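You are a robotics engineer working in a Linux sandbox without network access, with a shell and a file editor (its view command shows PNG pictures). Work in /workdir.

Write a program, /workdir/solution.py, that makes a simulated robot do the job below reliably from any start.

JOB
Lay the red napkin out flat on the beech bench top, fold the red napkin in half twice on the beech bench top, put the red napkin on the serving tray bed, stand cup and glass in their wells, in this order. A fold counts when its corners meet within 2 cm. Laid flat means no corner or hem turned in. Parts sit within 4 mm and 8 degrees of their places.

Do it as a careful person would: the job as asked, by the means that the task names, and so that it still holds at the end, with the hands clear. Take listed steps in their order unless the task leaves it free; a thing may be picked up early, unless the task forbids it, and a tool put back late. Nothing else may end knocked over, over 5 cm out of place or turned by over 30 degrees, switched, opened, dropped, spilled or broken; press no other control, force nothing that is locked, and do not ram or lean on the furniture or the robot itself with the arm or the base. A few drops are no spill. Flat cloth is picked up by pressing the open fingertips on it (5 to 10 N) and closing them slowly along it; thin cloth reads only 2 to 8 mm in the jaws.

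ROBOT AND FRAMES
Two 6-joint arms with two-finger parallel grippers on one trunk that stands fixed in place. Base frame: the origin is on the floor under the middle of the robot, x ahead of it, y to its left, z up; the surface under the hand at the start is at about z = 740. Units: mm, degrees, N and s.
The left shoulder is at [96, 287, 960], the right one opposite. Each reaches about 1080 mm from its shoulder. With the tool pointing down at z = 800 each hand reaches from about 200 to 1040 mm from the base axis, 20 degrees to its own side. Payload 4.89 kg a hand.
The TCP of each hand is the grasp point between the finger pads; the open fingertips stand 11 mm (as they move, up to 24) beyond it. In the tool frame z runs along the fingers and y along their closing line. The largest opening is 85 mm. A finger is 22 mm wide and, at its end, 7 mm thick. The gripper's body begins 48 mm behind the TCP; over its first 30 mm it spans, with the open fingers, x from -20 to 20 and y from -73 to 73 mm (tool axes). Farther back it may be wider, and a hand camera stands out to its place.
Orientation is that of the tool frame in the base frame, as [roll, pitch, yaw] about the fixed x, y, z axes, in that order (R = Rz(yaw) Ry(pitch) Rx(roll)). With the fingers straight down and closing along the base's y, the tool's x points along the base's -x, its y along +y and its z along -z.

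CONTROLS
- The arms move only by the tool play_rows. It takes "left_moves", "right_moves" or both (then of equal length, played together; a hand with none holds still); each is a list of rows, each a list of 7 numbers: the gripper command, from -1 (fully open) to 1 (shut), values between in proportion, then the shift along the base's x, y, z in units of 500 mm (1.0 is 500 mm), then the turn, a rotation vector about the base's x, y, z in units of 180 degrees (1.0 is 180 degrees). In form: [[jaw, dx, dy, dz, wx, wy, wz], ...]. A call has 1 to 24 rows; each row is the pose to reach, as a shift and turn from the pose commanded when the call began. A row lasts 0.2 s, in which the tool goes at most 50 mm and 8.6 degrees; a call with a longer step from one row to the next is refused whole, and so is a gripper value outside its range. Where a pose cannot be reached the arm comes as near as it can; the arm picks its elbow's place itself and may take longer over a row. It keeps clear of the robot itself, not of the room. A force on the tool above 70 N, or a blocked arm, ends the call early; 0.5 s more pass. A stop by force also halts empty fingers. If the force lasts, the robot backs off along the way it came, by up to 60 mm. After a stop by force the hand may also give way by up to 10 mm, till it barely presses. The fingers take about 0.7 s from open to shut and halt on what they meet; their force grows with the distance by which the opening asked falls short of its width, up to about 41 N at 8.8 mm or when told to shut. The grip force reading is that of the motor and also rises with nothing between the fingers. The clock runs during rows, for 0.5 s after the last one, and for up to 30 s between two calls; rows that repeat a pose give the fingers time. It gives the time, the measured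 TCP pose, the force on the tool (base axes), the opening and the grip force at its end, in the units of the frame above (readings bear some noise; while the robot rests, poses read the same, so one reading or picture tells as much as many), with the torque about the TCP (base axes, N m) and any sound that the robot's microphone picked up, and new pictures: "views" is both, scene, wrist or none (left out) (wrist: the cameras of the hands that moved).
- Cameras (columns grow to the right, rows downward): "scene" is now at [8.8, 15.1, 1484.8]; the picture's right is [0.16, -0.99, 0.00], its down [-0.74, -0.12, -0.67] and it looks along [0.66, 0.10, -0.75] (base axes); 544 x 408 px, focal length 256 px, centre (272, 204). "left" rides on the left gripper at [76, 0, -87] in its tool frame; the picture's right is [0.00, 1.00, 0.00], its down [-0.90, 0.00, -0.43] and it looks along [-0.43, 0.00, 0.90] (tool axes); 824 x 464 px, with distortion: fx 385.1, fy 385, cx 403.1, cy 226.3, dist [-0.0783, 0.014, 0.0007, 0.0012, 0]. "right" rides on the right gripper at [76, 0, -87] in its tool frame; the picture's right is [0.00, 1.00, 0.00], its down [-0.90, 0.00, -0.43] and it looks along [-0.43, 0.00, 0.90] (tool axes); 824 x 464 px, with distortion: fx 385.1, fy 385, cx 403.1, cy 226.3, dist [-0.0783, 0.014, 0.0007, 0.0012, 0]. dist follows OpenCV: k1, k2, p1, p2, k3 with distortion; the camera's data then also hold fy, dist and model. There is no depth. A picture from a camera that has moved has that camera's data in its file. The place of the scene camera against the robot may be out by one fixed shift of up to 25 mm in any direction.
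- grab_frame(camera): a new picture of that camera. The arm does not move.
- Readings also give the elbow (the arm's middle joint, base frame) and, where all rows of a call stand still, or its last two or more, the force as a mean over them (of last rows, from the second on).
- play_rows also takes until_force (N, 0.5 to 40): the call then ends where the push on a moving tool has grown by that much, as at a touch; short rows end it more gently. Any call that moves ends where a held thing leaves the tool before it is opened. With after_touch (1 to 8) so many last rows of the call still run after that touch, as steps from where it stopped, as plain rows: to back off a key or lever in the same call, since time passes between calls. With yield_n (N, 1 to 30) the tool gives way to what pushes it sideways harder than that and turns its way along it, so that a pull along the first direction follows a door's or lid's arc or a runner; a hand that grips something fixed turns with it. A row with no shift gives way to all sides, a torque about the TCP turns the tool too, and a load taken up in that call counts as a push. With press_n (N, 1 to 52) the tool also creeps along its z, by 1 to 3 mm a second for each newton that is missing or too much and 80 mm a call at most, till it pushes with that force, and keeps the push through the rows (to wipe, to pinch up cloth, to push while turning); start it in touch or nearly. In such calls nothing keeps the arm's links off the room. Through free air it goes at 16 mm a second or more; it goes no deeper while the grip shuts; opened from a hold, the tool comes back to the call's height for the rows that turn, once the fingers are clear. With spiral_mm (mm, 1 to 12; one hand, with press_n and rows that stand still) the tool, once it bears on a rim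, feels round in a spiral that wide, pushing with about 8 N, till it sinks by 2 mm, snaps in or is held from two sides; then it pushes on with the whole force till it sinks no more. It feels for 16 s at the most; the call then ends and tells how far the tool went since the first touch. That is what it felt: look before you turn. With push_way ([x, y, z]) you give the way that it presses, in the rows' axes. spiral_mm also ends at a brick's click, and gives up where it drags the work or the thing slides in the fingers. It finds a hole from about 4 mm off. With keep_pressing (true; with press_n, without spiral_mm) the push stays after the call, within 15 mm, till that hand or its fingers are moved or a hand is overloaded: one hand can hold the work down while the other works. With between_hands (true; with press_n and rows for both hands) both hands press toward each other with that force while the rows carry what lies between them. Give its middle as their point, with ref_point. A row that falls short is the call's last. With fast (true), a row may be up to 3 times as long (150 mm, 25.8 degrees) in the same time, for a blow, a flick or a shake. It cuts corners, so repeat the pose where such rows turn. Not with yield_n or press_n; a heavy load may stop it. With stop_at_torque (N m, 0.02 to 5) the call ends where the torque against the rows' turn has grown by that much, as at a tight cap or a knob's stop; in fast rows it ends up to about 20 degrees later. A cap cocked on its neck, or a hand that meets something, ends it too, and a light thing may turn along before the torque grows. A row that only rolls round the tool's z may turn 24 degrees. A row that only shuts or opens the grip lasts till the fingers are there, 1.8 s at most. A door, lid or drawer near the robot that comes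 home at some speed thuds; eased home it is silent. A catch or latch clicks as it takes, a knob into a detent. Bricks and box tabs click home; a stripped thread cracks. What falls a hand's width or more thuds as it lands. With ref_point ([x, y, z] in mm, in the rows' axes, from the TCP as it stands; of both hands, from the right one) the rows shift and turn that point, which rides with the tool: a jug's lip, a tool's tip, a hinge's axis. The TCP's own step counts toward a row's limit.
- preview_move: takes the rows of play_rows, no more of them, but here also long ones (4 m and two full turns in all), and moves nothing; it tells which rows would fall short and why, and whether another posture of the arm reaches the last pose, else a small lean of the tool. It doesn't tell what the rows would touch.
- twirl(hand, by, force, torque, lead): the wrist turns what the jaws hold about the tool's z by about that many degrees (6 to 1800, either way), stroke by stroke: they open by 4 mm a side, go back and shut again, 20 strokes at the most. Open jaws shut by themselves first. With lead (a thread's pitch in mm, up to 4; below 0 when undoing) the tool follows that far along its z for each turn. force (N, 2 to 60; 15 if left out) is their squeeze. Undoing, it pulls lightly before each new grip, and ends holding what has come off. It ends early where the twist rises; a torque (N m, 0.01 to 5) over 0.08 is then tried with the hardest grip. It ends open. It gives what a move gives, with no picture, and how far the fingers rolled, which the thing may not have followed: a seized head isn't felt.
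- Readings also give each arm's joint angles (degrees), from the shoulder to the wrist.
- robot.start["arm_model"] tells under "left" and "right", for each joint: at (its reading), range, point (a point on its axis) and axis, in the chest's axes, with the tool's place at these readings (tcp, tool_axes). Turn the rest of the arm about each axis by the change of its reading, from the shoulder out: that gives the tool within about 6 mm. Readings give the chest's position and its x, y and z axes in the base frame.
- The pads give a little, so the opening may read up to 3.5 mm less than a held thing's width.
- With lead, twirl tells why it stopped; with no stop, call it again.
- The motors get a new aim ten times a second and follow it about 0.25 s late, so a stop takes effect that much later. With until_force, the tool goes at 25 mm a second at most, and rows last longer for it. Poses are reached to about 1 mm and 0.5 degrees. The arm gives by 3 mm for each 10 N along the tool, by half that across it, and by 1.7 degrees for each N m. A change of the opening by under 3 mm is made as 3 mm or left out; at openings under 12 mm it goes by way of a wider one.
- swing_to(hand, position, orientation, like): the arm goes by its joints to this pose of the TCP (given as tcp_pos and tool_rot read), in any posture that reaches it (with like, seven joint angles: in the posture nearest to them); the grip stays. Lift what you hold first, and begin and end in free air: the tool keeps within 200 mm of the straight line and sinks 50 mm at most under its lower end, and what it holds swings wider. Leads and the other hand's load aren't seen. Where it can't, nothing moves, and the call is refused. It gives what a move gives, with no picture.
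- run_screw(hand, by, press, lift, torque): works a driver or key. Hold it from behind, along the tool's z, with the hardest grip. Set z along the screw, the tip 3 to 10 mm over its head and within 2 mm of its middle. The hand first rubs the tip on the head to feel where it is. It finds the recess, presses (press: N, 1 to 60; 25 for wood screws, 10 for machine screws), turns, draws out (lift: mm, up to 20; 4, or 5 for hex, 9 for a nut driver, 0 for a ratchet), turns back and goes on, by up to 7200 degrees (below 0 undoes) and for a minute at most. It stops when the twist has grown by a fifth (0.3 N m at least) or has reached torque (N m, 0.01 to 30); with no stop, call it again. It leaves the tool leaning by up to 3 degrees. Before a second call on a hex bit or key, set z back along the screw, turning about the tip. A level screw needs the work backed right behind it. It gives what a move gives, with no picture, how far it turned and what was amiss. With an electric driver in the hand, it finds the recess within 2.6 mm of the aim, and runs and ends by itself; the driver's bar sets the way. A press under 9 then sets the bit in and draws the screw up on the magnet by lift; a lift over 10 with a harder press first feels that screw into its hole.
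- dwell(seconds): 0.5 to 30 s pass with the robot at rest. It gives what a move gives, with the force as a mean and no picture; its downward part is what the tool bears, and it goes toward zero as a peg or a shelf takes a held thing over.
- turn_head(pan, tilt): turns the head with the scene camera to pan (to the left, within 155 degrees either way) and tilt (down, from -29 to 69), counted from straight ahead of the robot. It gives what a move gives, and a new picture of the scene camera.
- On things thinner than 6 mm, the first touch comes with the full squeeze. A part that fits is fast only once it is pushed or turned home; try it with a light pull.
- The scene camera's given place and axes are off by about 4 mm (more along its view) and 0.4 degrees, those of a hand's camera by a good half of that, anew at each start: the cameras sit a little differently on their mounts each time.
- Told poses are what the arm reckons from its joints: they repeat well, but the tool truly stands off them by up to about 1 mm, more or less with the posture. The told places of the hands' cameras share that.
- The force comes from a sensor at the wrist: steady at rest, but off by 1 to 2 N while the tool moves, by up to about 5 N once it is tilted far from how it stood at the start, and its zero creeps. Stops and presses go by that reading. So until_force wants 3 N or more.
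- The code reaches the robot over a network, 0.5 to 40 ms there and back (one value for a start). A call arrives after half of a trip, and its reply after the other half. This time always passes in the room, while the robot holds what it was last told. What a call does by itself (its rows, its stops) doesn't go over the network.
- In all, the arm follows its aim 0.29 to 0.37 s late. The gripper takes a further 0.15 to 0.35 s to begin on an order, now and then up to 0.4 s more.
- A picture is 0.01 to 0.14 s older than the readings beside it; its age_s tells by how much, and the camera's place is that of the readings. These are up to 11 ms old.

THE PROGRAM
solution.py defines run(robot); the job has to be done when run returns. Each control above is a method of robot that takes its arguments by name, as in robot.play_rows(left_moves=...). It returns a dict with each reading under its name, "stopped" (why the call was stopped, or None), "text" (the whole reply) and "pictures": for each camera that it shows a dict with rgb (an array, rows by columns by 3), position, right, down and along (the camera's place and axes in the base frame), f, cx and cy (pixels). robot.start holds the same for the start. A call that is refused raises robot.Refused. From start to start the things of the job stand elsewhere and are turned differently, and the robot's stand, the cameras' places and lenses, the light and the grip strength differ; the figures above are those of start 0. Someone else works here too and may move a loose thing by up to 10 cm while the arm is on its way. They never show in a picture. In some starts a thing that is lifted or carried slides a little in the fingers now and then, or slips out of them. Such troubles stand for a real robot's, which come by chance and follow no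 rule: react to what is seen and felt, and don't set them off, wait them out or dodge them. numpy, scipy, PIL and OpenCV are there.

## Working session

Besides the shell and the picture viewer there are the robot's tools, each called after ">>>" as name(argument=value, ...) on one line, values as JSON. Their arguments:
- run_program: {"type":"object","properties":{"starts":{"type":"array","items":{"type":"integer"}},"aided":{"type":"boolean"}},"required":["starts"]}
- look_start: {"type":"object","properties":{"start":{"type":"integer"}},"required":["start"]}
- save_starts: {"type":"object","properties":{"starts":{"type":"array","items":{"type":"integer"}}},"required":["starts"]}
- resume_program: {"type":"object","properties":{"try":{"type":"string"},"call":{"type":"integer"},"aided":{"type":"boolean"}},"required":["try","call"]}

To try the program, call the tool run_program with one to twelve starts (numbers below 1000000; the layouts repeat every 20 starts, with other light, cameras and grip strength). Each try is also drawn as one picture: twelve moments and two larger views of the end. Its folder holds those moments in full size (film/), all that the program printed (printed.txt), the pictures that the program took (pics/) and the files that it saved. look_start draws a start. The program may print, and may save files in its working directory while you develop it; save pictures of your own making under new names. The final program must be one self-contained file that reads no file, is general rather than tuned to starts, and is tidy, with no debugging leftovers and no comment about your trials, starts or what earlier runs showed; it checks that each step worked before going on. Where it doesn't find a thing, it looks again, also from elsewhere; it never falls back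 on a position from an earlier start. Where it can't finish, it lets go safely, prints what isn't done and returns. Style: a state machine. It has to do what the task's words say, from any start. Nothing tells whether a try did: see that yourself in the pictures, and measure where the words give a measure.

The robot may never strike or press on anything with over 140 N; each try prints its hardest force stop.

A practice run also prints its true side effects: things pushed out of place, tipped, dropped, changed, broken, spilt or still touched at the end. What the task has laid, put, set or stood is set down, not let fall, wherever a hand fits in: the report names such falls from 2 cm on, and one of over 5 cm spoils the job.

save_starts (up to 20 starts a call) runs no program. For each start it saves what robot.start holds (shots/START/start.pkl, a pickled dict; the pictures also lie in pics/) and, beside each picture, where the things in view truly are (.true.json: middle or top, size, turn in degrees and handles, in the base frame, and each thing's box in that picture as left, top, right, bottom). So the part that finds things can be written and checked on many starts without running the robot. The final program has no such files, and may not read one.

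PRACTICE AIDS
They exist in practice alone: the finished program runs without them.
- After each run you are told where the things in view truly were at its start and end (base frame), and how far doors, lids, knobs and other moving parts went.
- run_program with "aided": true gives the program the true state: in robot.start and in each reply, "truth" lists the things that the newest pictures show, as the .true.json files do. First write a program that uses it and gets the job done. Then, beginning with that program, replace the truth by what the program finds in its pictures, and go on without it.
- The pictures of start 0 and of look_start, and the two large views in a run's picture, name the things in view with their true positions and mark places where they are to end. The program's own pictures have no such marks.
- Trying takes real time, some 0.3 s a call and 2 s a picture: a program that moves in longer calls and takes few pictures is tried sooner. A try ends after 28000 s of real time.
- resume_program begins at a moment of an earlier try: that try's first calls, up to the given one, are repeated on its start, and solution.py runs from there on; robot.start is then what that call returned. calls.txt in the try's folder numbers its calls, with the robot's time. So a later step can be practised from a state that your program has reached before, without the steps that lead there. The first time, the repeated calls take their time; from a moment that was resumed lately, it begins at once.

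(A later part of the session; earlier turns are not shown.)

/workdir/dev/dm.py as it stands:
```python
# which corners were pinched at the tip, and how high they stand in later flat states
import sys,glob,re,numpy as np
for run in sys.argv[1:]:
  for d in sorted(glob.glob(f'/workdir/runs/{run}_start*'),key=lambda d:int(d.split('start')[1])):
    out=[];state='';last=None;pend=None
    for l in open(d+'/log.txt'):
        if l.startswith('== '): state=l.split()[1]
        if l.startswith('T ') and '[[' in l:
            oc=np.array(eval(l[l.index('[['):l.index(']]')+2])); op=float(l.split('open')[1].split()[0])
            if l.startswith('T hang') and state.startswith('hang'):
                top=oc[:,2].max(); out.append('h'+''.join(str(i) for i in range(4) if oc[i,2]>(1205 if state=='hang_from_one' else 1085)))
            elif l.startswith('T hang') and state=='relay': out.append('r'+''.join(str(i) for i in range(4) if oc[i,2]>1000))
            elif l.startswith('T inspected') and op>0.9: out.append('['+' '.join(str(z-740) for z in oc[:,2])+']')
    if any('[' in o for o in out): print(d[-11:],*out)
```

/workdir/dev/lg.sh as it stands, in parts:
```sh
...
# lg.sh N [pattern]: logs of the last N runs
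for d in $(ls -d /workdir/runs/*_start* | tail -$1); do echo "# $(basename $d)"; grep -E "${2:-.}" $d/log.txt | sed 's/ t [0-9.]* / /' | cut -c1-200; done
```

>>> run_program(starts=[0,1,2,3,4,5,6,7,8,9,10,11], aided=true)

```text
start 0: the program ran to its end; ended at 423 s after 196 calls; force stops 0; side effects: none; picture: runs/072_start0/film.png
truly, at the start (base frame, mm): red napkin middle [870.0, -134.0, 747.0], its own corners [[835.0, -13.0, 741.0], [916.0, -180.0, 755.0], [885.0, -89.0, 754.0], [999.0, -137.0, 749.0]], 36% lying open; beech bench top top [880.0, 300.0, 740.0], turned 90.0 degrees; serving tray bed top [738.0, 444.0, 746.0], turned -144.0 degrees; serving tray middle [763.0, 410.0, 747.0], turned -144.0 degrees; orange demitasse cup middle [549.0, -103.0, 767.0], turned -110.0 degrees; small water glass middle [605.0, -230.0, 778.0], turned -15.0 degrees; almond cookie box middle [585.0, -370.0, 759.0], turned -3.0 degrees
truly, at the end (base frame, mm): red napkin middle [699.0, -10.0, 741.0], its own corners [[875.0, -192.0, 743.0], [873.0, 156.0, 756.0], [525.0, 162.0, 750.0], [529.0, -190.0, 741.0]], 98% lying open; beech bench top top [880.0, 300.0, 740.0], turned 90.0 degrees; serving tray bed top [738.0, 444.0, 746.0], turned -144.0 degrees; serving tray middle [763.0, 410.0, 747.0], turned -144.0 degrees; orange demitasse cup middle [572.0, 700.0, 767.0], turned -56.0 degrees; small water glass middle [546.0, 361.0, 778.0], turned 10.0 degrees; ground coffee pack middle [585.0, -465.0, 760.0], turned 2.0 degrees; almond cookie box middle [585.0, -370.0, 759.0], turned -3.0 degrees; brown carton left bottom flap middle [568.0, -615.0, 748.0], turned to 0.0 degrees (shut 90.0, open 0.0); brown carton front bottom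 flap middle [564.0, -645.0, 742.0], turned to 0.0 degrees (shut 90.0, open 0.0); brown carton left wall middle [650.0, -615.0, 748.0], turned to 2.0 degrees (shut 90.0, open 0.0); sugar cube box middle [708.0, -420.0, 755.0], turned -87.0 degrees; brown carton middle [650.0, -645.0, 742.0], turned -90.0 degrees
truly, parts that move: brown carton left wall turns from 90 (shut) to 0 (open) degrees: 2 at the start, 2 to 2 on the way, 2 at the end; brown carton left bottom flap turns from 90 (shut) to 0 (open) degrees: 0 at the start, 0 to 0 on the way, 0 at the end; brown carton left top flap turns from 90 (shut) to 0 (open) degrees: 0 at the start, 0 to 0 on the way, 0 at the end; brown carton front bottom flap turns from 90 (shut) to 0 (open) degrees: 0 at the start, 0 to 0 on the way, 0 at the end
Not done: fold the napkin twice; put the napkin on the tray; stand the cup in its well; stand the glass in its well

start 1: the program ran to its end; ended at 334 s after 165 calls; force stops 0; side effects: none; picture: runs/072_start1/film.png
truly, at the start (base frame, mm): red napkin middle [682.0, -238.0, 748.0], its own corners [[634.0, -107.0, 741.0], [734.0, -292.0, 759.0], [696.0, -193.0, 753.0], [810.0, -241.0, 749.0]], 36% lying open; beech bench top top [680.0, 200.0, 740.0], turned 90.0 degrees; serving tray bed top [554.0, 264.0, 746.0], turned 27.0 degrees; serving tray middle [535.0, 301.0, 747.0], turned 27.0 degrees; orange demitasse cup middle [423.0, -233.0, 767.0], turned 20.0 degrees; small water glass middle [412.0, -319.0, 778.0], turned -101.0 degrees; shipping label middle [625.0, -525.0, 815.0], turned -90.0 degrees
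truly, at the end (base frame, mm): red napkin middle [442.0, -129.0, 744.0], its own corners [[335.0, -212.0, 741.0], [365.0, -222.0, 750.0], [371.0, -218.0, 741.0], [364.0, -199.0, 743.0]], 28% lying open; beech bench top top [680.0, 200.0, 740.0], turned 90.0 degrees; serving tray bed top [554.0, 264.0, 746.0], turned 27.0 degrees; serving tray middle [535.0, 301.0, 747.0], turned 27.0 degrees; orange demitasse cup middle [404.0, 525.0, 767.0], turned 82.0 degrees; small water glass middle [675.0, 535.0, 778.0], turned -48.0 degrees; almond cookie box middle [385.0, -470.0, 759.0], turned -3.0 degrees; shipping label middle [625.0, -525.0, 815.0], turned -90.0 degrees; ground coffee pack middle [385.0, -565.0, 760.0], turned 2.0 degrees; sugar cube box middle [508.0, -520.0, 755.0], turned -87.0 degrees; label feeder middle [655.0, -525.0, 777.0], turned -90.0 degrees; brown carton left wall middle [450.0, -715.0, 748.0], turned to 2.0 degrees (shut 90.0, open 0.0); brown carton left bottom flap middle [368.0, -715.0, 748.0], turned to 0.0 degrees (shut 90.0, open 0.0); brown carton left top flap middle [532.0, -715.0, 748.0], turned to 0.0 degrees (shut 90.0, open 0.0); brown carton middle [450.0, -745.0, 742.0], turned -90.0 degrees; brown carton front bottom flap middle [364.0, -745.0, 742.0], turned to 0.0 degrees (shut 90.0, open 0.0)
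truly, parts that move: brown carton left bottom flap turns from 90 (shut) to 0 (open) degrees: 0 at the start, 0 to 0 on the way, 0 at the end; brown carton left wall turns from 90 (shut) to 0 (open) degrees: 2 at the start, 2 to 2 on the way, 2 at the end; brown carton left top flap turns from 90 (shut) to 0 (open) degrees: 0 at the start, 0 to 0 on the way, 0 at the end; brown carton front bottom flap turns from 90 (shut) to 0 (open) degrees: 0 at the start, 0 to 0 on the way, 0 at the end; brown carton front top flap turns from 90 (shut) to 0 (open) degrees: 0 at the start, 0 to 0 on the way, 0 at the end
clear_workplace: the cup has moved
clear_workplace: the cup is not where it was
Not done: put the napkin on the tray; stand the cup in its well; stand the glass in its well

start 2: the program ran to its end; ended at 416 s after 195 calls; force stops 0; side effects: none; picture: runs/072_start2/film.png
truly, at the start (base frame, mm): red napkin middle [814.0, -119.0, 747.0], its own corners [[817.0, 12.0, 741.0], [846.0, -202.0, 758.0], [851.0, -59.0, 759.0], [936.0, -163.0, 749.0]], 36% lying open; beech bench top top [830.0, 300.0, 740.0], turned 90.0 degrees; serving tray bed top [612.0, 644.0, 746.0], turned -169.0 degrees; serving tray middle [621.0, 603.0, 747.0], turned -169.0 degrees; orange demitasse cup middle [564.0, -126.0, 767.0], turned -101.0 degrees; small water glass middle [570.0, -237.0, 778.0], turned -16.0 degrees; almond cookie box middle [535.0, -370.0, 759.0], turned -3.0 degrees
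truly, at the end (base frame, mm): red napkin middle [590.0, -7.0, 743.0], its own corners [[506.0, -85.0, 747.0], [508.0, -74.0, 740.0], [514.0, -104.0, 741.0], [487.0, -86.0, 741.0]], 28% lying open; beech bench top top [830.0, 300.0, 740.0], turned 90.0 degrees; serving tray bed top [612.0, 644.0, 746.0], turned -169.0 degrees; serving tray middle [621.0, 603.0, 747.0], turned -169.0 degrees; orange demitasse cup middle [855.0, 520.0, 767.0], turned -78.0 degrees; small water glass middle [855.0, 364.0, 778.0], turned 5.0 degrees; ground coffee pack middle [535.0, -465.0, 760.0], turned 2.0 degrees; almond cookie box middle [535.0, -370.0, 759.0], turned -3.0 degrees; brown carton left bottom flap middle [518.0, -615.0, 748.0], turned to 0.0 degrees (shut 90.0, open 0.0); brown carton front bottom flap middle [514.0, -645.0, 742.0], turned to 0.0 degrees (shut 90.0, open 0.0); brown carton left wall middle [600.0, -615.0, 748.0], turned to 2.0 degrees (shut 90.0, open 0.0); sugar cube box middle [658.0, -420.0, 755.0], turned -87.0 degrees; brown carton middle [600.0, -645.0, 742.0], turned -90.0 degrees; shipping label middle [775.0, -425.0, 815.0], turned -90.0 degrees; brown carton left top flap middle [682.0, -615.0, 748.0], turned to 0.0 degrees (shut 90.0, open 0.0)
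truly, parts that move: brown carton left wall turns from 90 (shut) to 0 (open) degrees: 2 at the start, 2 to 2 on the way, 2 at the end; brown carton left bottom flap turns from 90 (shut) to 0 (open) degrees: 0 at the start, 0 to 0 on the way, 0 at the end; brown carton left top flap turns from 90 (shut) to 0 (open) degrees: 0 at the start, 0 to 0 on the way, 0 at the end; brown carton front bottom flap turns from 90 (shut) to 0 (open) degrees: 0 at the start, 0 to 0 on the way, 0 at the end; brown carton front top flap turns from 90 (shut) to 0 (open) degrees: 0 at the start, 0 to 0 on the way, 0 at the end
Not done: put the napkin on the tray; stand the cup in its well; stand the glass in its well

start 3: the program ran to its end; ended at 430 s after 198 calls; force stops 0; side effects: none; picture: runs/072_start3/film.png
truly, at the start (base frame, mm): red napkin middle [781.0, -219.0, 747.0], its own corners [[744.0, -96.0, 741.0], [825.0, -270.0, 756.0], [796.0, -175.0, 753.0], [909.0, -223.0, 749.0]], 36% lying open; beech bench top top [780.0, 250.0, 740.0], turned 90.0 degrees; serving tray bed top [683.0, 289.0, 746.0], turned 36.0 degrees; serving tray middle [659.0, 323.0, 747.0], turned 36.0 degrees; orange demitasse cup middle [471.0, -141.0, 767.0], turned -118.0 degrees; small water glass middle [535.0, -236.0, 778.0], turned -12.0 degrees; almond cookie box middle [485.0, -420.0, 759.0], turned -3.0 degrees; sugar cube box middle [608.0, -470.0, 755.0], turned -87.0 degrees; shipping label middle [725.0, -475.0, 815.0], turned -90.0 degrees; ground coffee pack middle [485.0, -515.0, 760.0], turned 2.0 degrees
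truly, at the end (base frame, mm): red napkin middle [640.0, -109.0, 741.0], its own corners [[815.0, 42.0, 753.0], [470.0, 67.0, 744.0], [465.0, -285.0, 741.0], [818.0, -263.0, 747.0]], 96% lying open; beech bench top top [780.0, 250.0, 740.0], turned 90.0 degrees; serving tray bed top [683.0, 289.0, 746.0], turned 36.0 degrees; serving tray middle [659.0, 323.0, 747.0], turned 36.0 degrees; orange demitasse cup middle [443.0, 473.0, 767.0], turned -73.0 degrees; small water glass middle [626.0, 584.0, 778.0], turned 37.0 degrees; ground coffee pack middle [485.0, -515.0, 760.0], turned 2.0 degrees; almond cookie box middle [485.0, -420.0, 759.0], turned -3.0 degrees; sugar cube box middle [608.0, -470.0, 755.0], turned -87.0 degrees; brown carton left bottom flap middle [468.0, -665.0, 748.0], turned to 0.0 degrees (shut 90.0, open 0.0); shipping label middle [725.0, -475.0, 815.0], turned -90.0 degrees; brown carton left wall middle [550.0, -665.0, 748.0], turned to 2.0 degrees (shut 90.0, open 0.0); brown carton front bottom flap middle [464.0, -695.0, 742.0], turned to 0.0 degrees (shut 90.0, open 0.0); brown carton middle [550.0, -695.0, 742.0], turned -90.0 degrees; brown carton left top flap middle [632.0, -665.0, 748.0], turned to 0.0 degrees (shut 90.0, open 0.0); label feeder middle [755.0, -475.0, 777.0], turned -90.0 degrees
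truly, parts that move: brown carton left wall turns from 90 (shut) to 0 (open) degrees: 2 at the start, 2 to 2 on the way, 2 at the end; brown carton left bottom flap turns from 90 (shut) to 0 (open) degrees: 0 at the start, 0 to 0 on the way, 0 at the end; brown carton left top flap turns from 90 (shut) to 0 (open) degrees: 0 at the start, 0 to 0 on the way, 0 at the end; brown carton front bottom flap turns from 90 (shut) to 0 (open) degrees: 0 at the start, 0 to 0 on the way, 0 at the end
Not done: fold the napkin twice; put the napkin on the tray; stand the cup in its well; stand the glass in its well

start 4: the program ran to its end; ended at 309 s after 149 calls; force stops 0; side effects: none; picture: runs/072_start4/film.png
truly, at the start (base frame, mm): red napkin middle [834.0, -132.0, 747.0], its own corners [[769.0, -12.0, 741.0], [893.0, -176.0, 755.0], [840.0, -86.0, 752.0], [960.0, -114.0, 749.0]], 36% lying open; beech bench top top [830.0, 300.0, 740.0], turned 90.0 degrees; serving tray bed top [685.0, 521.0, 746.0], turned 163.0 degrees; serving tray middle [673.0, 481.0, 747.0], turned 163.0 degrees; orange demitasse cup middle [550.0, -47.0, 767.0], turned 2.0 degrees; small water glass middle [626.0, -195.0, 778.0], turned 71.0 degrees; almond cookie box middle [535.0, -370.0, 759.0], turned -3.0 degrees; shipping label middle [775.0, -425.0, 815.0], turned -90.0 degrees; sugar cube box middle [658.0, -420.0, 755.0], turned -87.0 degrees
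truly, at the end (base frame, mm): red napkin middle [595.0, -7.0, 744.0], its own corners [[505.0, -94.0, 741.0], [515.0, -102.0, 742.0], [522.0, -98.0, 741.0], [520.0, -77.0, 741.0]], 27% lying open; beech bench top top [830.0, 300.0, 740.0], turned 90.0 degrees; serving tray bed top [685.0, 521.0, 746.0], turned 163.0 degrees; serving tray middle [673.0, 481.0, 747.0], turned 163.0 degrees; orange demitasse cup middle [493.0, 684.0, 767.0], turned 56.0 degrees; small water glass middle [858.0, 392.0, 778.0], turned 92.0 degrees; ground coffee pack middle [535.0, -465.0, 760.0], turned 2.0 degrees; almond cookie box middle [535.0, -370.0, 759.0], turned -3.0 degrees; brown carton left bottom flap middle [518.0, -615.0, 748.0], turned to 0.0 degrees (shut 90.0, open 0.0); brown carton front bottom flap middle [514.0, -645.0, 742.0], turned to 0.0 degrees (shut 90.0, open 0.0); brown carton left wall middle [600.0, -615.0, 748.0], turned to 2.0 degrees (shut 90.0, open 0.0); sugar cube box middle [658.0, -420.0, 755.0], turned -87.0 degrees; brown carton middle [600.0, -645.0, 742.0], turned -90.0 degrees; shipping label middle [775.0, -425.0, 815.0], turned -90.0 degrees; brown carton left top flap middle [682.0, -615.0, 748.0], turned to 0.0 degrees (shut 90.0, open 0.0)
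truly, parts that move: brown carton left wall turns from 90 (shut) to 0 (open) degrees: 2 at the start, 2 to 2 on the way, 2 at the end; brown carton left top flap turns from 90 (shut) to 0 (open) degrees: 0 at the start, 0 to 0 on the way, 0 at the end; brown carton left bottom flap turns from 90 (shut) to 0 (open) degrees: 0 at the start, 0 to 0 on the way, 0 at the end; brown carton front top flap turns from 90 (shut) to 0 (open) degrees: 0 at the start, 0 to 0 on the way, 0 at the end; brown carton front bottom flap turns from 90 (shut) to 0 (open) degrees: 0 at the start, 0 to 0 on the way, 0 at the end
Not done: put the napkin on the tray; stand the cup in its well; stand the glass in its well

start 5: the program ran to its end; ended at 311 s after 147 calls; force stops 0; side effects: none; picture: runs/072_start5/film.png
truly, at the start (base frame, mm): red napkin middle [772.0, -211.0, 748.0], its own corners [[718.0, -84.0, 741.0], [820.0, -265.0, 754.0], [783.0, -164.0, 754.0], [899.0, -204.0, 749.0]], 36% lying open; beech bench top top [780.0, 250.0, 740.0], turned 90.0 degrees; serving tray bed top [693.0, 411.0, 746.0], turned 174.0 degrees; serving tray middle [689.0, 369.0, 747.0], turned 174.0 degrees; orange demitasse cup middle [476.0, -78.0, 767.0], turned -5.0 degrees; small water glass middle [536.0, -266.0, 778.0], turned 125.0 degrees; almond cookie box middle [485.0, -420.0, 759.0], turned -3.0 degrees; sugar cube box middle [608.0, -470.0, 755.0], turned -87.0 degrees; shipping label middle [725.0, -475.0, 815.0], turned -90.0 degrees; ground coffee pack middle [485.0, -515.0, 760.0], turned 2.0 degrees
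truly, at the end (base frame, mm): red napkin middle [543.0, -26.0, 744.0], its own corners [[432.0, -81.0, 741.0], [453.0, -97.0, 743.0], [461.0, -118.0, 746.0], [454.0, -101.0, 741.0]], 28% lying open; beech bench top top [780.0, 250.0, 740.0], turned 90.0 degrees; serving tray bed top [693.0, 411.0, 746.0], turned 174.0 degrees; serving tray middle [689.0, 369.0, 747.0], turned 174.0 degrees; orange demitasse cup middle [433.0, 457.0, 767.0], turned 34.0 degrees; small water glass middle [441.0, 614.0, 778.0], turned -174.0 degrees; ground coffee pack middle [485.0, -515.0, 760.0], turned 2.0 degrees; almond cookie box middle [485.0, -420.0, 759.0], turned -3.0 degrees; sugar cube box middle [608.0, -470.0, 755.0], turned -87.0 degrees; brown carton left bottom flap middle [468.0, -665.0, 748.0], turned to 0.0 degrees (shut 90.0, open 0.0); shipping label middle [725.0, -475.0, 815.0], turned -90.0 degrees; brown carton left wall middle [550.0, -665.0, 748.0], turned to 2.0 degrees (shut 90.0, open 0.0); brown carton front bottom flap middle [464.0, -695.0, 742.0], turned to 0.0 degrees (shut 90.0, open 0.0); brown carton middle [550.0, -695.0, 742.0], turned -90.0 degrees; brown carton left top flap middle [632.0, -665.0, 748.0], turned to 0.0 degrees (shut 90.0, open 0.0); label feeder middle [755.0, -475.0, 777.0], turned -90.0 degrees
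truly, parts that move: brown carton left wall turns from 90 (shut) to 0 (open) degrees: 2 at the start, 2 to 2 on the way, 2 at the end; brown carton left top flap turns from 90 (shut) to 0 (open) degrees: 0 at the start, 0 to 0 on the way, 0 at the end; brown carton front top flap turns from 90 (shut) to 0 (open) degrees: 0 at the start, 0 to 0 on the way, 0 at the end; brown carton left bottom flap turns from 90 (shut) to 0 (open) degrees: 0 at the start, 0 to 0 on the way, 0 at the end; brown carton front bottom flap turns from 90 (shut) to 0 (open) degrees: 0 at the start, 0 to 0 on the way, 0 at the end
Not done: put the napkin on the tray; stand the cup in its well; stand the glass in its well

start 6: the program ran to its end; ended at 420 s after 211 calls; force stops 0; side effects: none; picture: runs/072_start6/film.png
truly, at the start (base frame, mm): red napkin middle [762.0, -305.0, 748.0], its own corners [[691.0, -174.0, 741.0], [813.0, -366.0, 756.0], [773.0, -257.0, 753.0], [891.0, -296.0, 749.0]], 37% lying open; beech bench top top [780.0, 150.0, 740.0], turned 90.0 degrees; serving tray bed top [743.0, 348.0, 746.0], turned 81.0 degrees; serving tray middle [701.0, 354.0, 747.0], turned 81.0 degrees; orange demitasse cup middle [489.0, -224.0, 767.0], turned -25.0 degrees; small water glass middle [579.0, -336.0, 778.0], turned -83.0 degrees; almond cookie box middle [485.0, -520.0, 759.0], turned -3.0 degrees; sugar cube box middle [608.0, -570.0, 755.0], turned -87.0 degrees
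truly, at the end (base frame, mm): red napkin middle [625.0, 11.0, 741.0], its own corners [[790.0, -181.0, 746.0], [463.0, -152.0, 741.0], [462.0, 199.0, 744.0], [813.0, 158.0, 746.0]], 97% lying open; beech bench top top [780.0, 150.0, 740.0], turned 90.0 degrees; serving tray bed top [743.0, 348.0, 746.0], turned 81.0 degrees; serving tray middle [701.0, 354.0, 747.0], turned 81.0 degrees; orange demitasse cup middle [463.0, 479.0, 767.0], turned 26.0 degrees; small water glass middle [442.0, 334.0, 778.0], turned -52.0 degrees; almond cookie box middle [485.0, -520.0, 759.0], turned -3.0 degrees; ground coffee pack middle [485.0, -615.0, 760.0], turned 2.0 degrees; sugar cube box middle [608.0, -570.0, 755.0], turned -87.0 degrees; shipping label middle [725.0, -575.0, 815.0], turned -90.0 degrees; brown carton left bottom flap middle [468.0, -765.0, 748.0], turned to 0.0 degrees (shut 90.0, open 0.0)
truly, parts that move: brown carton left wall turns from 90 (shut) to 0 (open) degrees: 2 at the start, 2 to 2 on the way, 2 at the end; brown carton left top flap turns from 90 (shut) to 0 (open) degrees: 0 at the start, 0 to 0 on the way, 0 at the end; brown carton left bottom flap turns from 90 (shut) to 0 (open) degrees: 0 at the start, 0 to 0 on the way, 0 at the end; brown carton front top flap turns from 90 (shut) to 0 (open) degrees: 0 at the start, 0 to 0 on the way, 0 at the end; brown carton front bottom flap turns from 90 (shut) to 0 (open) degrees: 0 at the start, 0 to 0 on the way, 0 at the end
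survey: the glass was not found
survey: the glass was not found
Not done: fold the napkin twice; put the napkin on the tray; stand the cup in its well; stand the glass in its well

start 7: the program ran to its end; ended at 428 s after 203 calls; force stops 0; side effects: none; picture: runs/072_start7/film.png
truly, at the start (base frame, mm): red napkin middle [707.0, -158.0, 747.0], its own corners [[662.0, -32.0, 741.0], [749.0, -212.0, 755.0], [719.0, -112.0, 753.0], [834.0, -154.0, 749.0]], 36% lying open; beech bench top top [730.0, 300.0, 740.0], turned 90.0 degrees; serving tray bed top [534.0, 625.0, 746.0], turned -159.0 degrees; serving tray middle [549.0, 585.0, 747.0], turned -159.0 degrees; orange demitasse cup middle [480.0, -55.0, 767.0], turned 96.0 degrees; small water glass middle [496.0, -167.0, 778.0], turned -69.0 degrees; almond cookie box middle [435.0, -370.0, 759.0], turned -3.0 degrees
truly, at the end (base frame, mm): red napkin middle [584.0, -10.0, 741.0], its own corners [[408.0, 176.0, 747.0], [407.0, -172.0, 741.0], [757.0, -188.0, 741.0], [755.0, 171.0, 741.0]], 98% lying open; beech bench top top [730.0, 300.0, 740.0], turned 90.0 degrees; serving tray bed top [534.0, 625.0, 746.0], turned -159.0 degrees; serving tray middle [549.0, 585.0, 747.0], turned -159.0 degrees; orange demitasse cup middle [855.0, 501.0, 767.0], turned 123.0 degrees; small water glass middle [819.0, 661.0, 778.0], turned -24.0 degrees; ground coffee pack middle [435.0, -465.0, 760.0], turned 2.0 degrees; almond cookie box middle [435.0, -370.0, 759.0], turned -3.0 degrees; sugar cube box middle [558.0, -420.0, 755.0], turned -87.0 degrees; brown carton left bottom flap middle [418.0, -615.0, 748.0], turned to 0.0 degrees (shut 90.0, open 0.0); shipping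 label middle [675.0, -425.0, 815.0], turned -90.0 degrees; brown carton left wall middle [500.0, -615.0, 748.0], turned to 2.0 degrees (shut 90.0, open 0.0); brown carton front bottom flap middle [414.0, -645.0, 742.0], turned to 0.0 degrees (shut 90.0, open 0.0); brown carton middle [500.0, -645.0, 742.0], turned -90.0 degrees; brown carton left top flap middle [582.0, -615.0, 748.0], turned to 0.0 degrees (shut 90.0, open 0.0); brown carton front top flap middle [586.0, -645.0, 742.0], turned to 0.0 degrees (shut 90.0, open 0.0)
truly, parts that move: brown carton left wall turns from 90 (shut) to 0 (open) degrees: 2 at the start, 2 to 2 on the way, 2 at the end; brown carton left top flap turns from 90 (shut) to 0 (open) degrees: 0 at the start, 0 to 0 on the way, 0 at the end; brown carton left bottom flap turns from 90 (shut) to 0 (open) degrees: 0 at the start, 0 to 0 on the way, 0 at the end; brown carton front bottom flap turns from 90 (shut) to 0 (open) degrees: 0 at the start, 0 to 0 on the way, 0 at the end; brown carton front top flap turns from 90 (shut) to 0 (open) degrees: 0 at the start, 0 to 0 on the way, 0 at the end
inspect: the napkin's outline was not seen all round
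Not done: fold the napkin twice; put the napkin on the tray; stand the cup in its well; stand the glass in its well

start 8: the program ran to its end; ended at 413 s after 204 calls; force stops 0; side effects: none; picture: runs/072_start8/film.png
truly, at the start (base frame, mm): red napkin middle [713.0, -343.0, 748.0], its own corners [[655.0, -230.0, 741.0], [759.0, -379.0, 755.0], [719.0, -296.0, 759.0], [836.0, -321.0, 747.0]], 37% lying open; beech bench top top [680.0, 100.0, 740.0], turned 90.0 degrees; serving tray bed top [631.0, 135.0, 746.0], turned 56.0 degrees; serving tray middle [596.0, 158.0, 747.0], turned 56.0 degrees; orange demitasse cup middle [439.0, -247.0, 767.0], turned -109.0 degrees; small water glass middle [407.0, -362.0, 778.0], turned -47.0 degrees; shipping label middle [625.0, -625.0, 815.0], turned -90.0 degrees; label feeder middle [655.0, -625.0, 777.0], turned -90.0 degrees; sugar cube box middle [508.0, -620.0, 755.0], turned -87.0 degrees
truly, at the end (base frame, mm): red napkin middle [423.0, -264.0, 742.0], its own corners [[339.0, -451.0, 741.0], [341.0, -438.0, 742.0], [343.0, -96.0, 755.0], [338.0, -95.0, 741.0]], 51% lying open; beech bench top top [680.0, 100.0, 740.0], turned 90.0 degrees; serving tray bed top [631.0, 135.0, 746.0], turned 56.0 degrees; serving tray middle [596.0, 158.0, 747.0], turned 56.0 degrees; orange demitasse cup middle [374.0, 261.0, 767.0], turned -98.0 degrees; small water glass middle [463.0, 402.0, 778.0], turned 1.0 degrees; almond cookie box middle [385.0, -570.0, 759.0], turned -3.0 degrees; shipping label middle [625.0, -625.0, 815.0], turned -90.0 degrees; sugar cube box middle [508.0, -620.0, 755.0], turned -87.0 degrees; ground coffee pack middle [385.0, -665.0, 760.0],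 turned 2.0 degrees; label feeder middle [655.0, -625.0, 777.0], turned -90.0 degrees
truly, parts that move: brown carton left wall turns from 90 (shut) to 0 (open) degrees: 2 at the start, 2 to 2 on the way, 2 at the end; brown carton left top flap turns from 90 (shut) to 0 (open) degrees: 0 at the start, 0 to 0 on the way, 0 at the end
Not done: fold the napkin twice; put the napkin on the tray; stand the cup in its well; stand the glass in its well

start 9: the program ran to its end; ended at 418 s after 210 calls; force stops 0; side effects: none; picture: runs/072_start9/film.png
truly, at the start (base frame, mm): red napkin middle [718.0, -240.0, 748.0], its own corners [[676.0, -117.0, 741.0], [771.0, -291.0, 758.0], [730.0, -193.0, 755.0], [845.0, -234.0, 749.0]], 36% lying open; beech bench top top [730.0, 200.0, 740.0], turned 90.0 degrees; serving tray bed top [629.0, 534.0, 746.0], turned 112.0 degrees; serving tray middle [590.0, 518.0, 747.0], turned 112.0 degrees; orange demitasse cup middle [486.0, -177.0, 767.0], turned 161.0 degrees; small water glass middle [481.0, -285.0, 778.0], turned 95.0 degrees; almond cookie box middle [435.0, -470.0, 759.0], turned -3.0 degrees; shipping label middle [675.0, -525.0, 815.0], turned -90.0 degrees
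truly, at the end (base frame, mm): red napkin middle [621.0, -20.0, 741.0], its own corners [[792.0, -181.0, 754.0], [446.0, -195.0, 741.0], [455.0, 151.0, 757.0], [803.0, 137.0, 751.0]], 97% lying open; beech bench top top [730.0, 200.0, 740.0], turned 90.0 degrees; serving tray bed top [629.0, 534.0, 746.0], turned 112.0 degrees; serving tray middle [590.0, 518.0, 747.0], turned 112.0 degrees; orange demitasse cup middle [848.0, 419.0, 767.0], turned -159.0 degrees; small water glass middle [394.0, 296.0, 778.0], turned 117.0 degrees; almond cookie box middle [435.0, -470.0, 759.0], turned -3.0 degrees; ground coffee pack middle [435.0, -565.0, 760.0], turned 2.0 degrees; sugar cube box middle [558.0, -520.0, 755.0], turned -87.0 degrees; shipping label middle [675.0, -525.0, 815.0], turned -90.0 degrees; brown carton left bottom flap middle [418.0, -715.0, 748.0], turned to 0.0 degrees (shut 90.0, open 0.0); label feeder middle [705.0, -525.0, 777.0], turned -90.0 degrees; brown carton left wall middle [500.0, -715.0, 748.0], turned to 2.0 degrees (shut 90.0, open 0.0); brown carton front bottom flap middle [414.0, -745.0, 742.0], turned to 0.0 degrees (shut 90.0, open 0.0); brown carton left top flap middle [582.0, -715.0, 748.0], turned to 0.0 degrees (shut 90.0, open 0.0); brown carton middle [500.0, -745.0, 742.0], turned -90.0 degrees
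truly, parts that move: brown carton left wall turns from 90 (shut) to 0 (open) degrees: 2 at the start, 2 to 2 on the way, 2 at the end; brown carton left top flap turns from 90 (shut) to 0 (open) degrees: 0 at the start, 0 to 0 on the way, 0 at the end; brown carton front top flap turns from 90 (shut) to 0 (open) degrees: 0 at the start, 0 to 0 on the way, 0 at the end; brown carton left bottom flap turns from 90 (shut) to 0 (open) degrees: 0 at the start, 0 to 0 on the way, 0 at the end; brown carton front bottom flap turns from 90 (shut) to 0 (open) degrees: 0 at the start, 0 to 0 on the way, 0 at the end
clear_workplace: the cup has moved
clear_workplace: the cup is not where it was
Not done: fold the napkin twice; put the napkin on the tray; stand the cup in its well; stand the glass in its well

start 10: the program ran to its end; ended at 410 s after 195 calls; force stops 0; side effects: none; picture: runs/072_start10/film.png
truly, at the start (base frame, mm): red napkin middle [870.0, -308.0, 747.0], its own corners [[797.0, -185.0, 741.0], [936.0, -363.0, 757.0], [876.0, -260.0, 753.0], [997.0, -290.0, 749.0]], 37% lying open; beech bench top top [880.0, 150.0, 740.0], turned 90.0 degrees; serving tray bed top [784.0, 189.0, 746.0], turned -11.0 degrees; serving tray middle [792.0, 230.0, 747.0], turned -11.0 degrees; orange demitasse cup middle [680.0, -224.0, 767.0], turned 159.0 degrees; small water glass middle [581.0, -387.0, 778.0], turned 156.0 degrees; almond cookie box middle [585.0, -520.0, 759.0], turned -3.0 degrees; shipping label middle [825.0, -575.0, 815.0], turned -90.0 degrees; sugar cube box middle [708.0, -570.0, 755.0], turned -87.0 degrees; label feeder middle [855.0, -575.0, 777.0], turned -90.0 degrees; ground coffee pack middle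 [585.0, -615.0, 760.0], turned 2.0 degrees
truly, at the end (base frame, mm): red napkin middle [668.0, -192.0, 741.0], its own corners [[848.0, -8.0, 741.0], [494.0, -20.0, 752.0], [500.0, -367.0, 741.0], [852.0, -355.0, 741.0]], 99% lying open; beech bench top top [880.0, 150.0, 740.0], turned 90.0 degrees; serving tray bed top [788.0, 195.0, 746.0], turned -10.0 degrees; serving tray middle [795.0, 237.0, 747.0], turned -10.0 degrees; orange demitasse cup middle [768.0, 489.0, 767.0], turned -173.0 degrees; small water glass middle [607.0, 428.0, 778.0], turned -172.0 degrees; almond cookie box middle [585.0, -520.0, 759.0], turned -3.0 degrees; ground coffee pack middle [585.0, -615.0, 760.0], turned 2.0 degrees; sugar cube box middle [708.0, -570.0, 755.0], turned -87.0 degrees
truly, parts that move: brown carton left bottom flap turns from 90 (shut) to 0 (open) degrees: 0 at the start, 0 to 0 on the way, 0 at the end; brown carton left wall turns from 90 (shut) to 0 (open) degrees: 2 at the start, 2 to 2 on the way, 2 at the end; brown carton left top flap turns from 90 (shut) to 0 (open) degrees: 0 at the start, 0 to 0 on the way, 0 at the end; brown carton front top flap turns from 90 (shut) to 0 (open) degrees: 0 at the start, 0 to 0 on the way, 0 at the end; brown carton front bottom flap turns from 90 (shut) to 0 (open) degrees: 0 at the start, 0 to 0 on the way, 0 at the end
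inspect: the napkin's outline was not seen all round
Not done: fold the napkin twice; put the napkin on the tray; stand the cup in its well; stand the glass in its well

start 11: the program ran to its end; ended at 431 s after 221 calls; force stops 0; side effects: none; picture: runs/072_start11/film.png
truly, at the start (base frame, mm): red napkin middle [688.0, -309.0, 747.0], its own corners [[644.0, -189.0, 741.0], [734.0, -354.0, 754.0], [702.0, -262.0, 754.0], [816.0, -305.0, 748.0]], 36% lying open; beech bench top top [680.0, 150.0, 740.0], turned 90.0 degrees; serving tray bed top [597.0, 231.0, 746.0], turned 78.0 degrees; serving tray middle [556.0, 239.0, 747.0], turned 78.0 degrees; orange demitasse cup middle [347.0, -203.0, 767.0], turned -171.0 degrees; small water glass middle [443.0, -357.0, 778.0], turned 168.0 degrees; shipping label middle [625.0, -575.0, 815.0], turned -90.0 degrees; label feeder middle [655.0, -575.0, 777.0], turned -90.0 degrees; sugar cube box middle [508.0, -570.0, 755.0], turned -87.0 degrees; almond cookie box middle [385.0, -520.0, 759.0], turned -3.0 degrees
truly, at the end (base frame, mm): red napkin middle [425.0, -138.0, 742.0], its own corners [[342.0, 47.0, 743.0], [344.0, 41.0, 745.0], [342.0, -313.0, 741.0], [340.0, -308.0, 741.0]], 51% lying open; beech bench top top [680.0, 150.0, 740.0], turned 90.0 degrees; serving tray bed top [597.0, 231.0, 746.0], turned 78.0 degrees; serving tray middle [556.0, 239.0, 747.0], turned 78.0 degrees; orange demitasse cup middle [409.0, 498.0, 767.0], turned -108.0 degrees; small water glass middle [556.0, 488.0, 778.0], turned -140.0 degrees; almond cookie box middle [385.0, -520.0, 759.0], turned -3.0 degrees; shipping label middle [625.0, -575.0, 815.0], turned -90.0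 degrees; sugar cube box middle [508.0, -570.0, 755.0], turned -87.0 degrees; ground coffee pack middle [385.0, -615.0, 760.0], turned 2.0 degrees; label feeder middle [655.0, -575.0, 777.0], turned -90.0 degrees; brown carton left wall middle [450.0, -765.0, 748.0], turned to 2.0 degrees (shut 90.0, open 0.0); brown carton left bottom flap middle [368.0, -765.0, 748.0], turned to 0.0 degrees (shut 90.0, open 0.0)
truly, parts that move: brown carton left wall turns from 90 (shut) to 0 (open) degrees: 2 at the start, 2 to 2 on the way, 2 at the end; brown carton left top flap turns from 90 (shut) to 0 (open) degrees: 0 at the start, 0 to 0 on the way, 0 at the end; brown carton left bottom flap turns from 90 (shut) to 0 (open) degrees: 0 at the start, 0 to 0 on the way, 0 at the end
inspect: the napkin's outline was not seen all round
Not done: fold the napkin twice; put the napkin on the tray; stand the cup in its well; stand the glass in its well
```

```bash
cd /workdir/dev; python3 sm.py 072 | cut -c1-520; for s in 0 1 2 3 4 5 6 7 8 9 10 11; do echo -n "$s: "; head -1 ../runs/072_start$s/log.txt | sed 's/.*first/first/'; done; python3 dm.py 072
```

```text
0 T416.3: [0.37] HEAP [0.37] HEAP (4.4/2.4) [0.72] RE (2.4/2.0) [0.83] RE (2.0/2.9) [0.99 s315 b12 d13 x16] RE (2.0/2.4) [1.00 s335 b3 d11 x2] SQ [1.02 s350 b12 d11 x8] SW [1.02 s350 b12 d13 x10] RE (2.0/2.0) [0.98 s330 b12 d11 x10] SW [0.98 s338 b10 d11 x7] RE (2.4/2.4)
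1 T328.5: !hasmoved !itwas [0.36] HEAP (3.2/3.6) [0.49] HEAP (3.2/2.4) [0.96 s309 b5 d5 x12] RE (2.0/2.0) [0.98 s342 b5 d16 x1] F1 (2.0/2.0) <1 6.7 13.5> F2 (4.0/2.8) <2 11.5 20.3 36.5> TOW
2 T408.2: [0.36] HEAP [0.36] HEAP (2.8/4.0) [0.71] RE (2.0/2.0) [0.80] RE (2.4/2.4) [0.98 s324 b4 d12 x13] RE (2.4/2.0) [0.97 s322 b13 d51 x4] RE (2.8/2.0) [0.99 s336 b3 d11 x7] SQ [1.00 s338 b4 d12 x3] F1 (2.0/2.0) <1 13.9 34.1> F2 (3.6/3.2)
3 T423.1: [0.36] HEAP (3.9/4.7) [0.48] HEAP (4.3/2.7) [0.90 s302 b12 d11 x15] RE (2.0/2.3) [0.98 s324 b2 d7 x4] RE (2.0/2.7) [0.98 s328 b5 d9 x10] RE (3.1/2.3) [0.98 s331 b4 d8 x13] SQ [0.97 s327 b4 d10 x15] RE (2.0/2.7) [0.98 s324 b4 d9 x2] RE (2.0/2.3) [0.99 s329 b4 d7 x3] RE (2.7/2.0)
4 T303.8: [0.37] HEAP [0.37] HEAP (4.1/1.9) [0.83] RE (2.2/1.9) [0.99 s343 b7 d13 x12] SW [1.00 s336 b7 d14 x1] F1 (3.7/1.9) <1 3.2 17.1> F2 (3.3/3.7) <2 8.1 12.8 25.5> TOW
5 T306.1: [0.36] HEAP (11.1/4.5) [0.76] RE (2.7/3.3) [0.99 s346 b4 d15 x6] SQ [0.98 s345 b6 d14 x7] SW [0.99 s346 b5 d15 x4] F1 (2.1/2.1) <1 8.1 8.3> F2 (4.5/2.7) <2 4.6 19.1 47.3> TOW
6 T412.9: !notfound !notfound [0.37] HEAP [0.37] HEAP (2.5/9.3) [0.49] HEAP (1.9/1.9) [0.84] RE (1.6/1.9) [0.92 s323 b17 d56 x52] RE (2.5/1.9) [0.97 s242 b4 d2 x60] RE (1.9/3.1) [0.96 s331 b3 d16 x42] SQ [0.98 s346 b5 d96 x18] RE (1.9/2.5) [0.95 s290 b8 d15 x10] RE (2.8/1.9)
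7 T421.4: [0.36] HEAP (3.1/7.7) [0.72] RE (3.1/1.9) [0.84] RE (1.9/1.9) [0.97 s346 b12 d16 x12] SW [0.98 s302 b4 d13 x43] RE (1.9/2.9) [0.97 s305 b4 d11 x29] RE (2.4/2.4) [0.98 s349 b6 d15 x18] SW !allround [0.98 s348 b6 d14 x17] SQ [0.99 s356 b7 d16 x10] RE (1.9/2.9)
8 T405.1: [0.37] HEAP [0.37] HEAP (2.1/5.2) [0.51] HEAP (2.3/1.6) [0.90 s312 b4 d58 x26] RE (2.3/2.3) [1.01 s346 b5 d11 x26] RE (2.1/2.1) [0.99 s338 b5 d13 x20] SW [1.00 s336 b7 d15 x10] RE (2.1/3.1) [1.01 s351 b4 d14 x16] SQ [1.02 s352 b6 d16 x0] SW [1.01 s341 b7 d15 x7] SQ [1.03 s356 b6 d16 x0] F1 (2.1/2.1)
9 T411.5: !hasmoved !itwas [0.36] HEAP [0.37] HEAP (2.4/3.5) [0.49] HEAP (1.9/1.6) [0.81] RE (2.4/1.9) [0.93 s310 b16 d28 x33] RE (1.9/2.4) [0.97 s328 b10 d6 x3] RE (1.9/2.4) [0.97 s340 b7 d18 x4] SW [0.96 s342 b7 d14 x11] RE (1.9/2.4) [0.98 s332 b6 d6 x2] SW
10 T402.1: [0.37] HEAP [0.37] HEAP (4.7/2.9) [0.75] RE (2.3/2.1) [0.99 s340 b9 d16 x24] SW [0.88 s311 b9 d18 x19] RE (9.9/2.1) [1.00 s346 b7 d13 x12] SW !allround [1.01 s351 b14 d27 x28] RE (1.6/2.9) [1.00 s345 b7 d13 x12] SW
11 T423.9: [0.36] HEAP (5.9/2.3) [0.79] RE (2.3/3.5) [0.99 s333 b3 d13 x31] SQ [1.00 s351 b6 d14 x14] SW [1.00 s349 b6 d14 x14] SQ [1.00 s355 b6 d18 x7] RE (2.3/2.3) [0.99 s348 b7 d14 x6] SW !allround [0.99 s349 b8 d22 x6] RE (2.3/2.3) [1.00 s352 b6 d15 x1] SW [1.01 s353 b6 d16 x5] F1 (2.0/2.0)
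0: first': ['LL', 'FL'], 'shake': 1}
1: first': ['R', 'LL'], 'shake': 1}
2: first': ['O', 'FL'], 'shake': 1}
3: first': ['R', 'LL']}
4: first': ['O', 'FL'], 'taut': 335, 'shake': 1}
5: first': ['LL', 'FL']}
6: first': ['FR', 'R'], 'shake': 1}
7: first': ['LL', 'FL'], 'shake': 1}
8: first': ['FR', 'R']}
9: first': ['FR', 'R'], 'shake': 1}
10: first': ['O', 'FL'], 'taut': 335}
11: first': ['O', 'FL'], 'taut': 335}
/072_start0 r12 r23 [1 9 0 1] r01 [3 13 9 1] [1 10 10 1] [1 10 10 1] r23 [1 10 1 1] [1 10 1 1] r01
/072_start1 [28 10 1 10] r12 [1 18 1 9]
/072_start2 r12 r23 [5 14 1 2] r01 [4 19 1 1] r23 [1 18 1 5] [1 17 1 1]
/072_start3 r12 [7 6 1 17] r03 [12 5 1 10] r12 [8 7 2 11] [6 5 1 11] r03 [10 5 1 3] r12 [7 8 1 6] r03
/072_start4 r12 [1 3 1 1] [1 3 1 1]
/072_start5 r12 [1 6 2 1] [1 1 2 1] [1 1 2 1]
/072_start6 r23 [1 1 10 14] r12 [1 1 10 12] r01 [3 1 3 12] [2 1 3 12] r12 [2 5 3 12] r03
/072_start7 r12 r23 [1 20 1 1] [1 1 1 1] r01 [2 4 1 1] r23 [1 2 1 1] [1 2 1 1] [1 1 1 1] r01
/072_start8 r12 [1 1 20 15] r03 [2 1 15 8] [2 1 14 8] r12 [2 1 20 12] [2 1 20 12] [2 1 20 12] [3 1 18 12]
/072_start9 r12 [1 1 20 15] r03 [1 1 19 10] r12 [1 1 21 11] [1 1 21 11] r03 [14 1 19 11]
072_start10 r12 [1 26 1 1] [1 16 -24 1] r03 [1 16 1 1] [1 15 1 1] r12 [1 12 1 1]
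072_start11 r12 [1 2 1 1] [1 1 1 1] [1 1 1 1] [1 1 1 1] r03 [4 1 1 8] [4 1 1 8] r12 [1 2 1 1] [1 1 1 1]
```

```bash
cd /workdir/runs; for s in 1 2 4 5 8 11; do echo "# $s"; grep -E "^T (inspected|pinch|hang|FOLD)|^F2 line|^fold|^pinched" 072_start$s/log.txt | sed -E 's/^pinched.*gap ([0-9.]+) ff.*gap ([0-9.]+) ff.*/  gaps \1 \2/' | tac | sed '/^T inspected/q' | tac | cut -c1-190; done
```

```text
# 1
T inspected t 263.8 [[708, 88, 741], [370, -8, 758], [456, -342, 741], [793, -243, 749]] open 0.99 top 758.0 pairs [341.8 345.3 498.4]
  gaps 2.0 2.0
T pinch1 t 272.4 [[690, 86, 742], [383, -3, 750], [475, -342, 741], [778, -247, 749]] open 0.9 top 763.0 pairs [317.6 319.7 479. ]
T hang t 278.6 [[283, 59, 785], [238, 49, 785], [251, -295, 789], [266, -280, 788]] open 0.1 top 963.0 pairs [ 21.2  46.1 355.5]
fold1 sides [174.1 358.  177.4 354.9] blunt [0.7 3.8 3.9 4.7] dents [ 7.8  1.3  5.  10.2] corners [[520.0, 53.0], [346.0, 65.0], [345.0, -293.0], [522.0, -302.0]]
T FOLD1 t 289.9 [[343, 67, 741], [344, 58, 751], [345, -292, 741], [342, -286, 741]] open 0.51 top 756.0 pairs [  6.7  13.5 359. ]
F2 line [ 513.6 -113.8] [ 336.1 -114.2] 90.42807598277936 89.86428906395301
  gaps 4.0 2.8
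T pinch2 t 309.1 [[344, 42, 741], [340, 22, 751], [354, -259, 741], [359, -259, 741]] open 0.43 top 771.0 pairs [  5.   22.7 301.4]
T hang t 315.6 [[270, -202, 777], [243, -215, 806], [261, -208, 808], [264, -194, 801]] open 0.07 top 976.0 pairs [15.9 19.4 41.7]
fold2 sides [179.4 206.5 170.4 174.3] blunt [4.2 3.5 1.8 4.3] dents [ 5.3 -2.2  3.4  0.9] corners [[357.0, -36.0], [333.0, -213.0], [540.0, -216.0], [531.0, -46.0]]
T FOLD2 t 328.5 [[335, -212, 741], [365, -222, 750], [371, -218, 741], [364, -199, 743]] open 0.28 top 762.0 pairs [11.5 20.3 36.5]
# 2
T inspected t 343.1 [[483, 178, 741], [480, -159, 757], [819, -182, 741], [832, 174, 741]] open 0.99 top 757.0 pairs [337.4 340.2 492.4]
  gaps 2.0 2.0
T pinch1 t 353.2 [[503, 179, 741], [501, -162, 756], [808, -183, 741], [814, 175, 741]] open 0.9 top 760.0 pairs [308.1 311.  473.4]
T hang t 358.5 [[409, 175, 792], [393, -163, 807], [404, -172, 772], [414, 185, 786]] open 0.09 top 959.0 pairs [ 12.7  37.8 357.4]
fold1 sides [348.8 186.1 358.7 178.6] blunt [0.9 1.1 2.2 3.2] dents [ 8.9  2.8  8.5 11.9] corners [[493.0, 177.0], [482.0, -172.0], [668.0, -182.0], [672.0, 177.0]]
T FOLD1 t 370.2 [[504, 175, 744], [516, -164, 757], [483, -172, 754], [496, 186, 741]] open 0.53 top 757.0 pairs [ 13.9  34.1 358.5]
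F2 line [665.9  -1.5] [474.9   2.5] 89.42731789047737 88.21218446070789
  gaps 3.6 3.2
T pinch2 t 394.1 [[508, 148, 743], [511, -126, 757], [478, -133, 754], [499, 159, 741]] open 0.43 top 773.0 pairs [ 14.4  33.9 293. ]
T hang t 401.0 [[401, -81, 799], [438, -67, 814], [433, -98, 807], [401, -86, 781]] open 0.07 top 975.0 pairs [18.7 32.2 53.1]
# 4
T inspected t 234.6 [[799, 176, 741], [449, 175, 743], [448, -173, 741], [799, -161, 741]] open 0.98 top 754.0 pairs [337. 348. 495.]
  gaps 3.7 1.9
T pinch1 t 248.9 [[782, 177, 741], [465, 175, 741], [467, -180, 741], [778, -166, 741]] open 0.89 top 763.0 pairs [311.3 317.  476.1]
T hang t 254.1 [[415, 179, 786], [406, 183, 786], [416, -169, 783], [427, -161, 804]] open 0.09 top 961.0 pairs [  9.8  25.  352.2]
fold1 sides [362.6 176.2 357.3 177.7] blunt [4.9 2.  2.9 1. ] dents [2.2 4.9 5.9 6.9] corners [[499.0, 190.0], [494.0, -173.0], [670.0, -179.0], [676.0, 179.0]]
T FOLD1 t 265.4 [[499, 179, 742], [499, 182, 743], [495, -172, 741], [511, -166, 742]] open 0.52 top 757.0 pairs [  3.2  17.1 354. ]
F2 line [668.9   5.6] [485.5   8.6] 88.93756088022499 89.1502313600239
  gaps 3.3 3.7
T pinch2 t 284.2 [[503, 153, 742], [504, 154, 742], [497, -137, 741], [516, -135, 741]] open 0.42 top 771.0 pairs [  1.4  19.1 291.1]
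T hang t 291.1 [[414, -91, 791], [408, -97, 801], [418, -92, 803], [411, -71, 800]] open 0.06 top 978.0 pairs [11.4 12.7 26.2]
fold2 sides [172.8 188.  194.2 184.1] blunt [ 8.5  4.4 12.1  2.6] dents [0.2 4.9 4.3 0.7] corners [[677.0, 84.0], [505.0, 85.0], [498.0, -103.0], [692.0, -100.0]]
T FOLD2 t 303.8 [[505, -94, 741], [515, -102, 742], [522, -98, 741], [520, -77, 741]] open 0.27 top 764.0 pairs [ 8.1 12.8 25.5]
# 5
T inspected t 232.6 [[764, 156, 741], [408, 150, 741], [411, -200, 742], [764, -191, 741]] open 0.99 top 749.0 pairs [347.  350.  501.3]
  gaps 2.1 2.1
T pinch1 t 246.4 [[747, 160, 741], [427, 152, 741], [429, -204, 741], [749, -192, 741]] open 0.91 top 755.0 pairs [320.1 320.2 483.3]
T hang t 251.7 [[372, 164, 787], [359, 156, 783], [352, -197, 783], [360, -187, 782]] open 0.1 top 962.0 pairs [ 12.8  15.8 361.6]
fold1 sides [175.9 361.5 178.3 355.6] blunt [1.9 3.2 2.7 4.8] dents [ 9.4  3.   5.8 10.3] corners [[615.0, 151.0], [440.0, 163.0], [440.0, -198.0], [618.0, -205.0]]
T FOLD1 t 263.3 [[439, 165, 741], [438, 157, 743], [439, -197, 741], [438, -189, 741]] open 0.51 top 756.0 pairs [  8.1   8.3 362. ]
F2 line [609.1 -16.7] [431.1 -17.3] 90.42456283392686 89.98967282105839
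  gaps 4.5 2.7
T pinch2 t 284.1 [[455, 148, 741], [449, 131, 743], [444, -164, 741], [450, -164, 741]] open 0.43 top 774.0 pairs [  6.   18.1 312.2]
T hang t 292.8 [[353, -74, 780], [346, -91, 806], [351, -118, 805], [358, -104, 798]] open 0.07 top 980.0 pairs [17.1 19.4 50.6]
fold2 sides [201.2 160.8 170.2 179.7] blunt [18.7  0.5  1.6  3.2] dents [-0.8  1.8  2.1  4.6] corners [[460.0, 82.0], [468.0, -119.0], [628.0, -125.0], [636.0, 45.0]]
T FOLD2 t 306.1 [[432, -81, 741], [453, -97, 743], [461, -118, 746], [454, -101, 741]] open 0.28 top 770.0 pairs [ 4.6 19.1 47.3]
# 8
T inspected t 381.6 [[708, -411, 743], [357, -476, 741], [295, -148, 758], [633, -67, 752]] open 0.99 top 758.0 pairs [334.2 347.6 493.5]
  gaps 2.1 2.1
T pinch1 t 392.5 [[691, -418, 742], [376, -472, 741], [312, -138, 756], [618, -71, 751]] open 0.9 top 757.0 pairs [313.3 319.6 471.4]
T hang t 398.0 [[262, -451, 783], [249, -439, 790], [240, -103, 786], [267, -96, 786]] open 0.1 top 960.0 pairs [ 19.   27.9 355. ]
# 11
T inspected t 397.6 [[700, 32, 741], [344, 34, 741], [345, -319, 741], [699, -318, 741]] open 1.0 top 749.0 pairs [350.  353.  499.9]
  gaps 2.0 2.0
T pinch1 t 411.7 [[684, 35, 741], [364, 34, 741], [362, -322, 741], [684, -319, 741]] open 0.91 top 762.0 pairs [320.  322.  480.8]
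T hang t 416.9 [[277, 43, 784], [263, 37, 784], [261, -318, 788], [268, -309, 784]] open 0.12 top 963.0 pairs [ 12.1  15.2 361.4]
```

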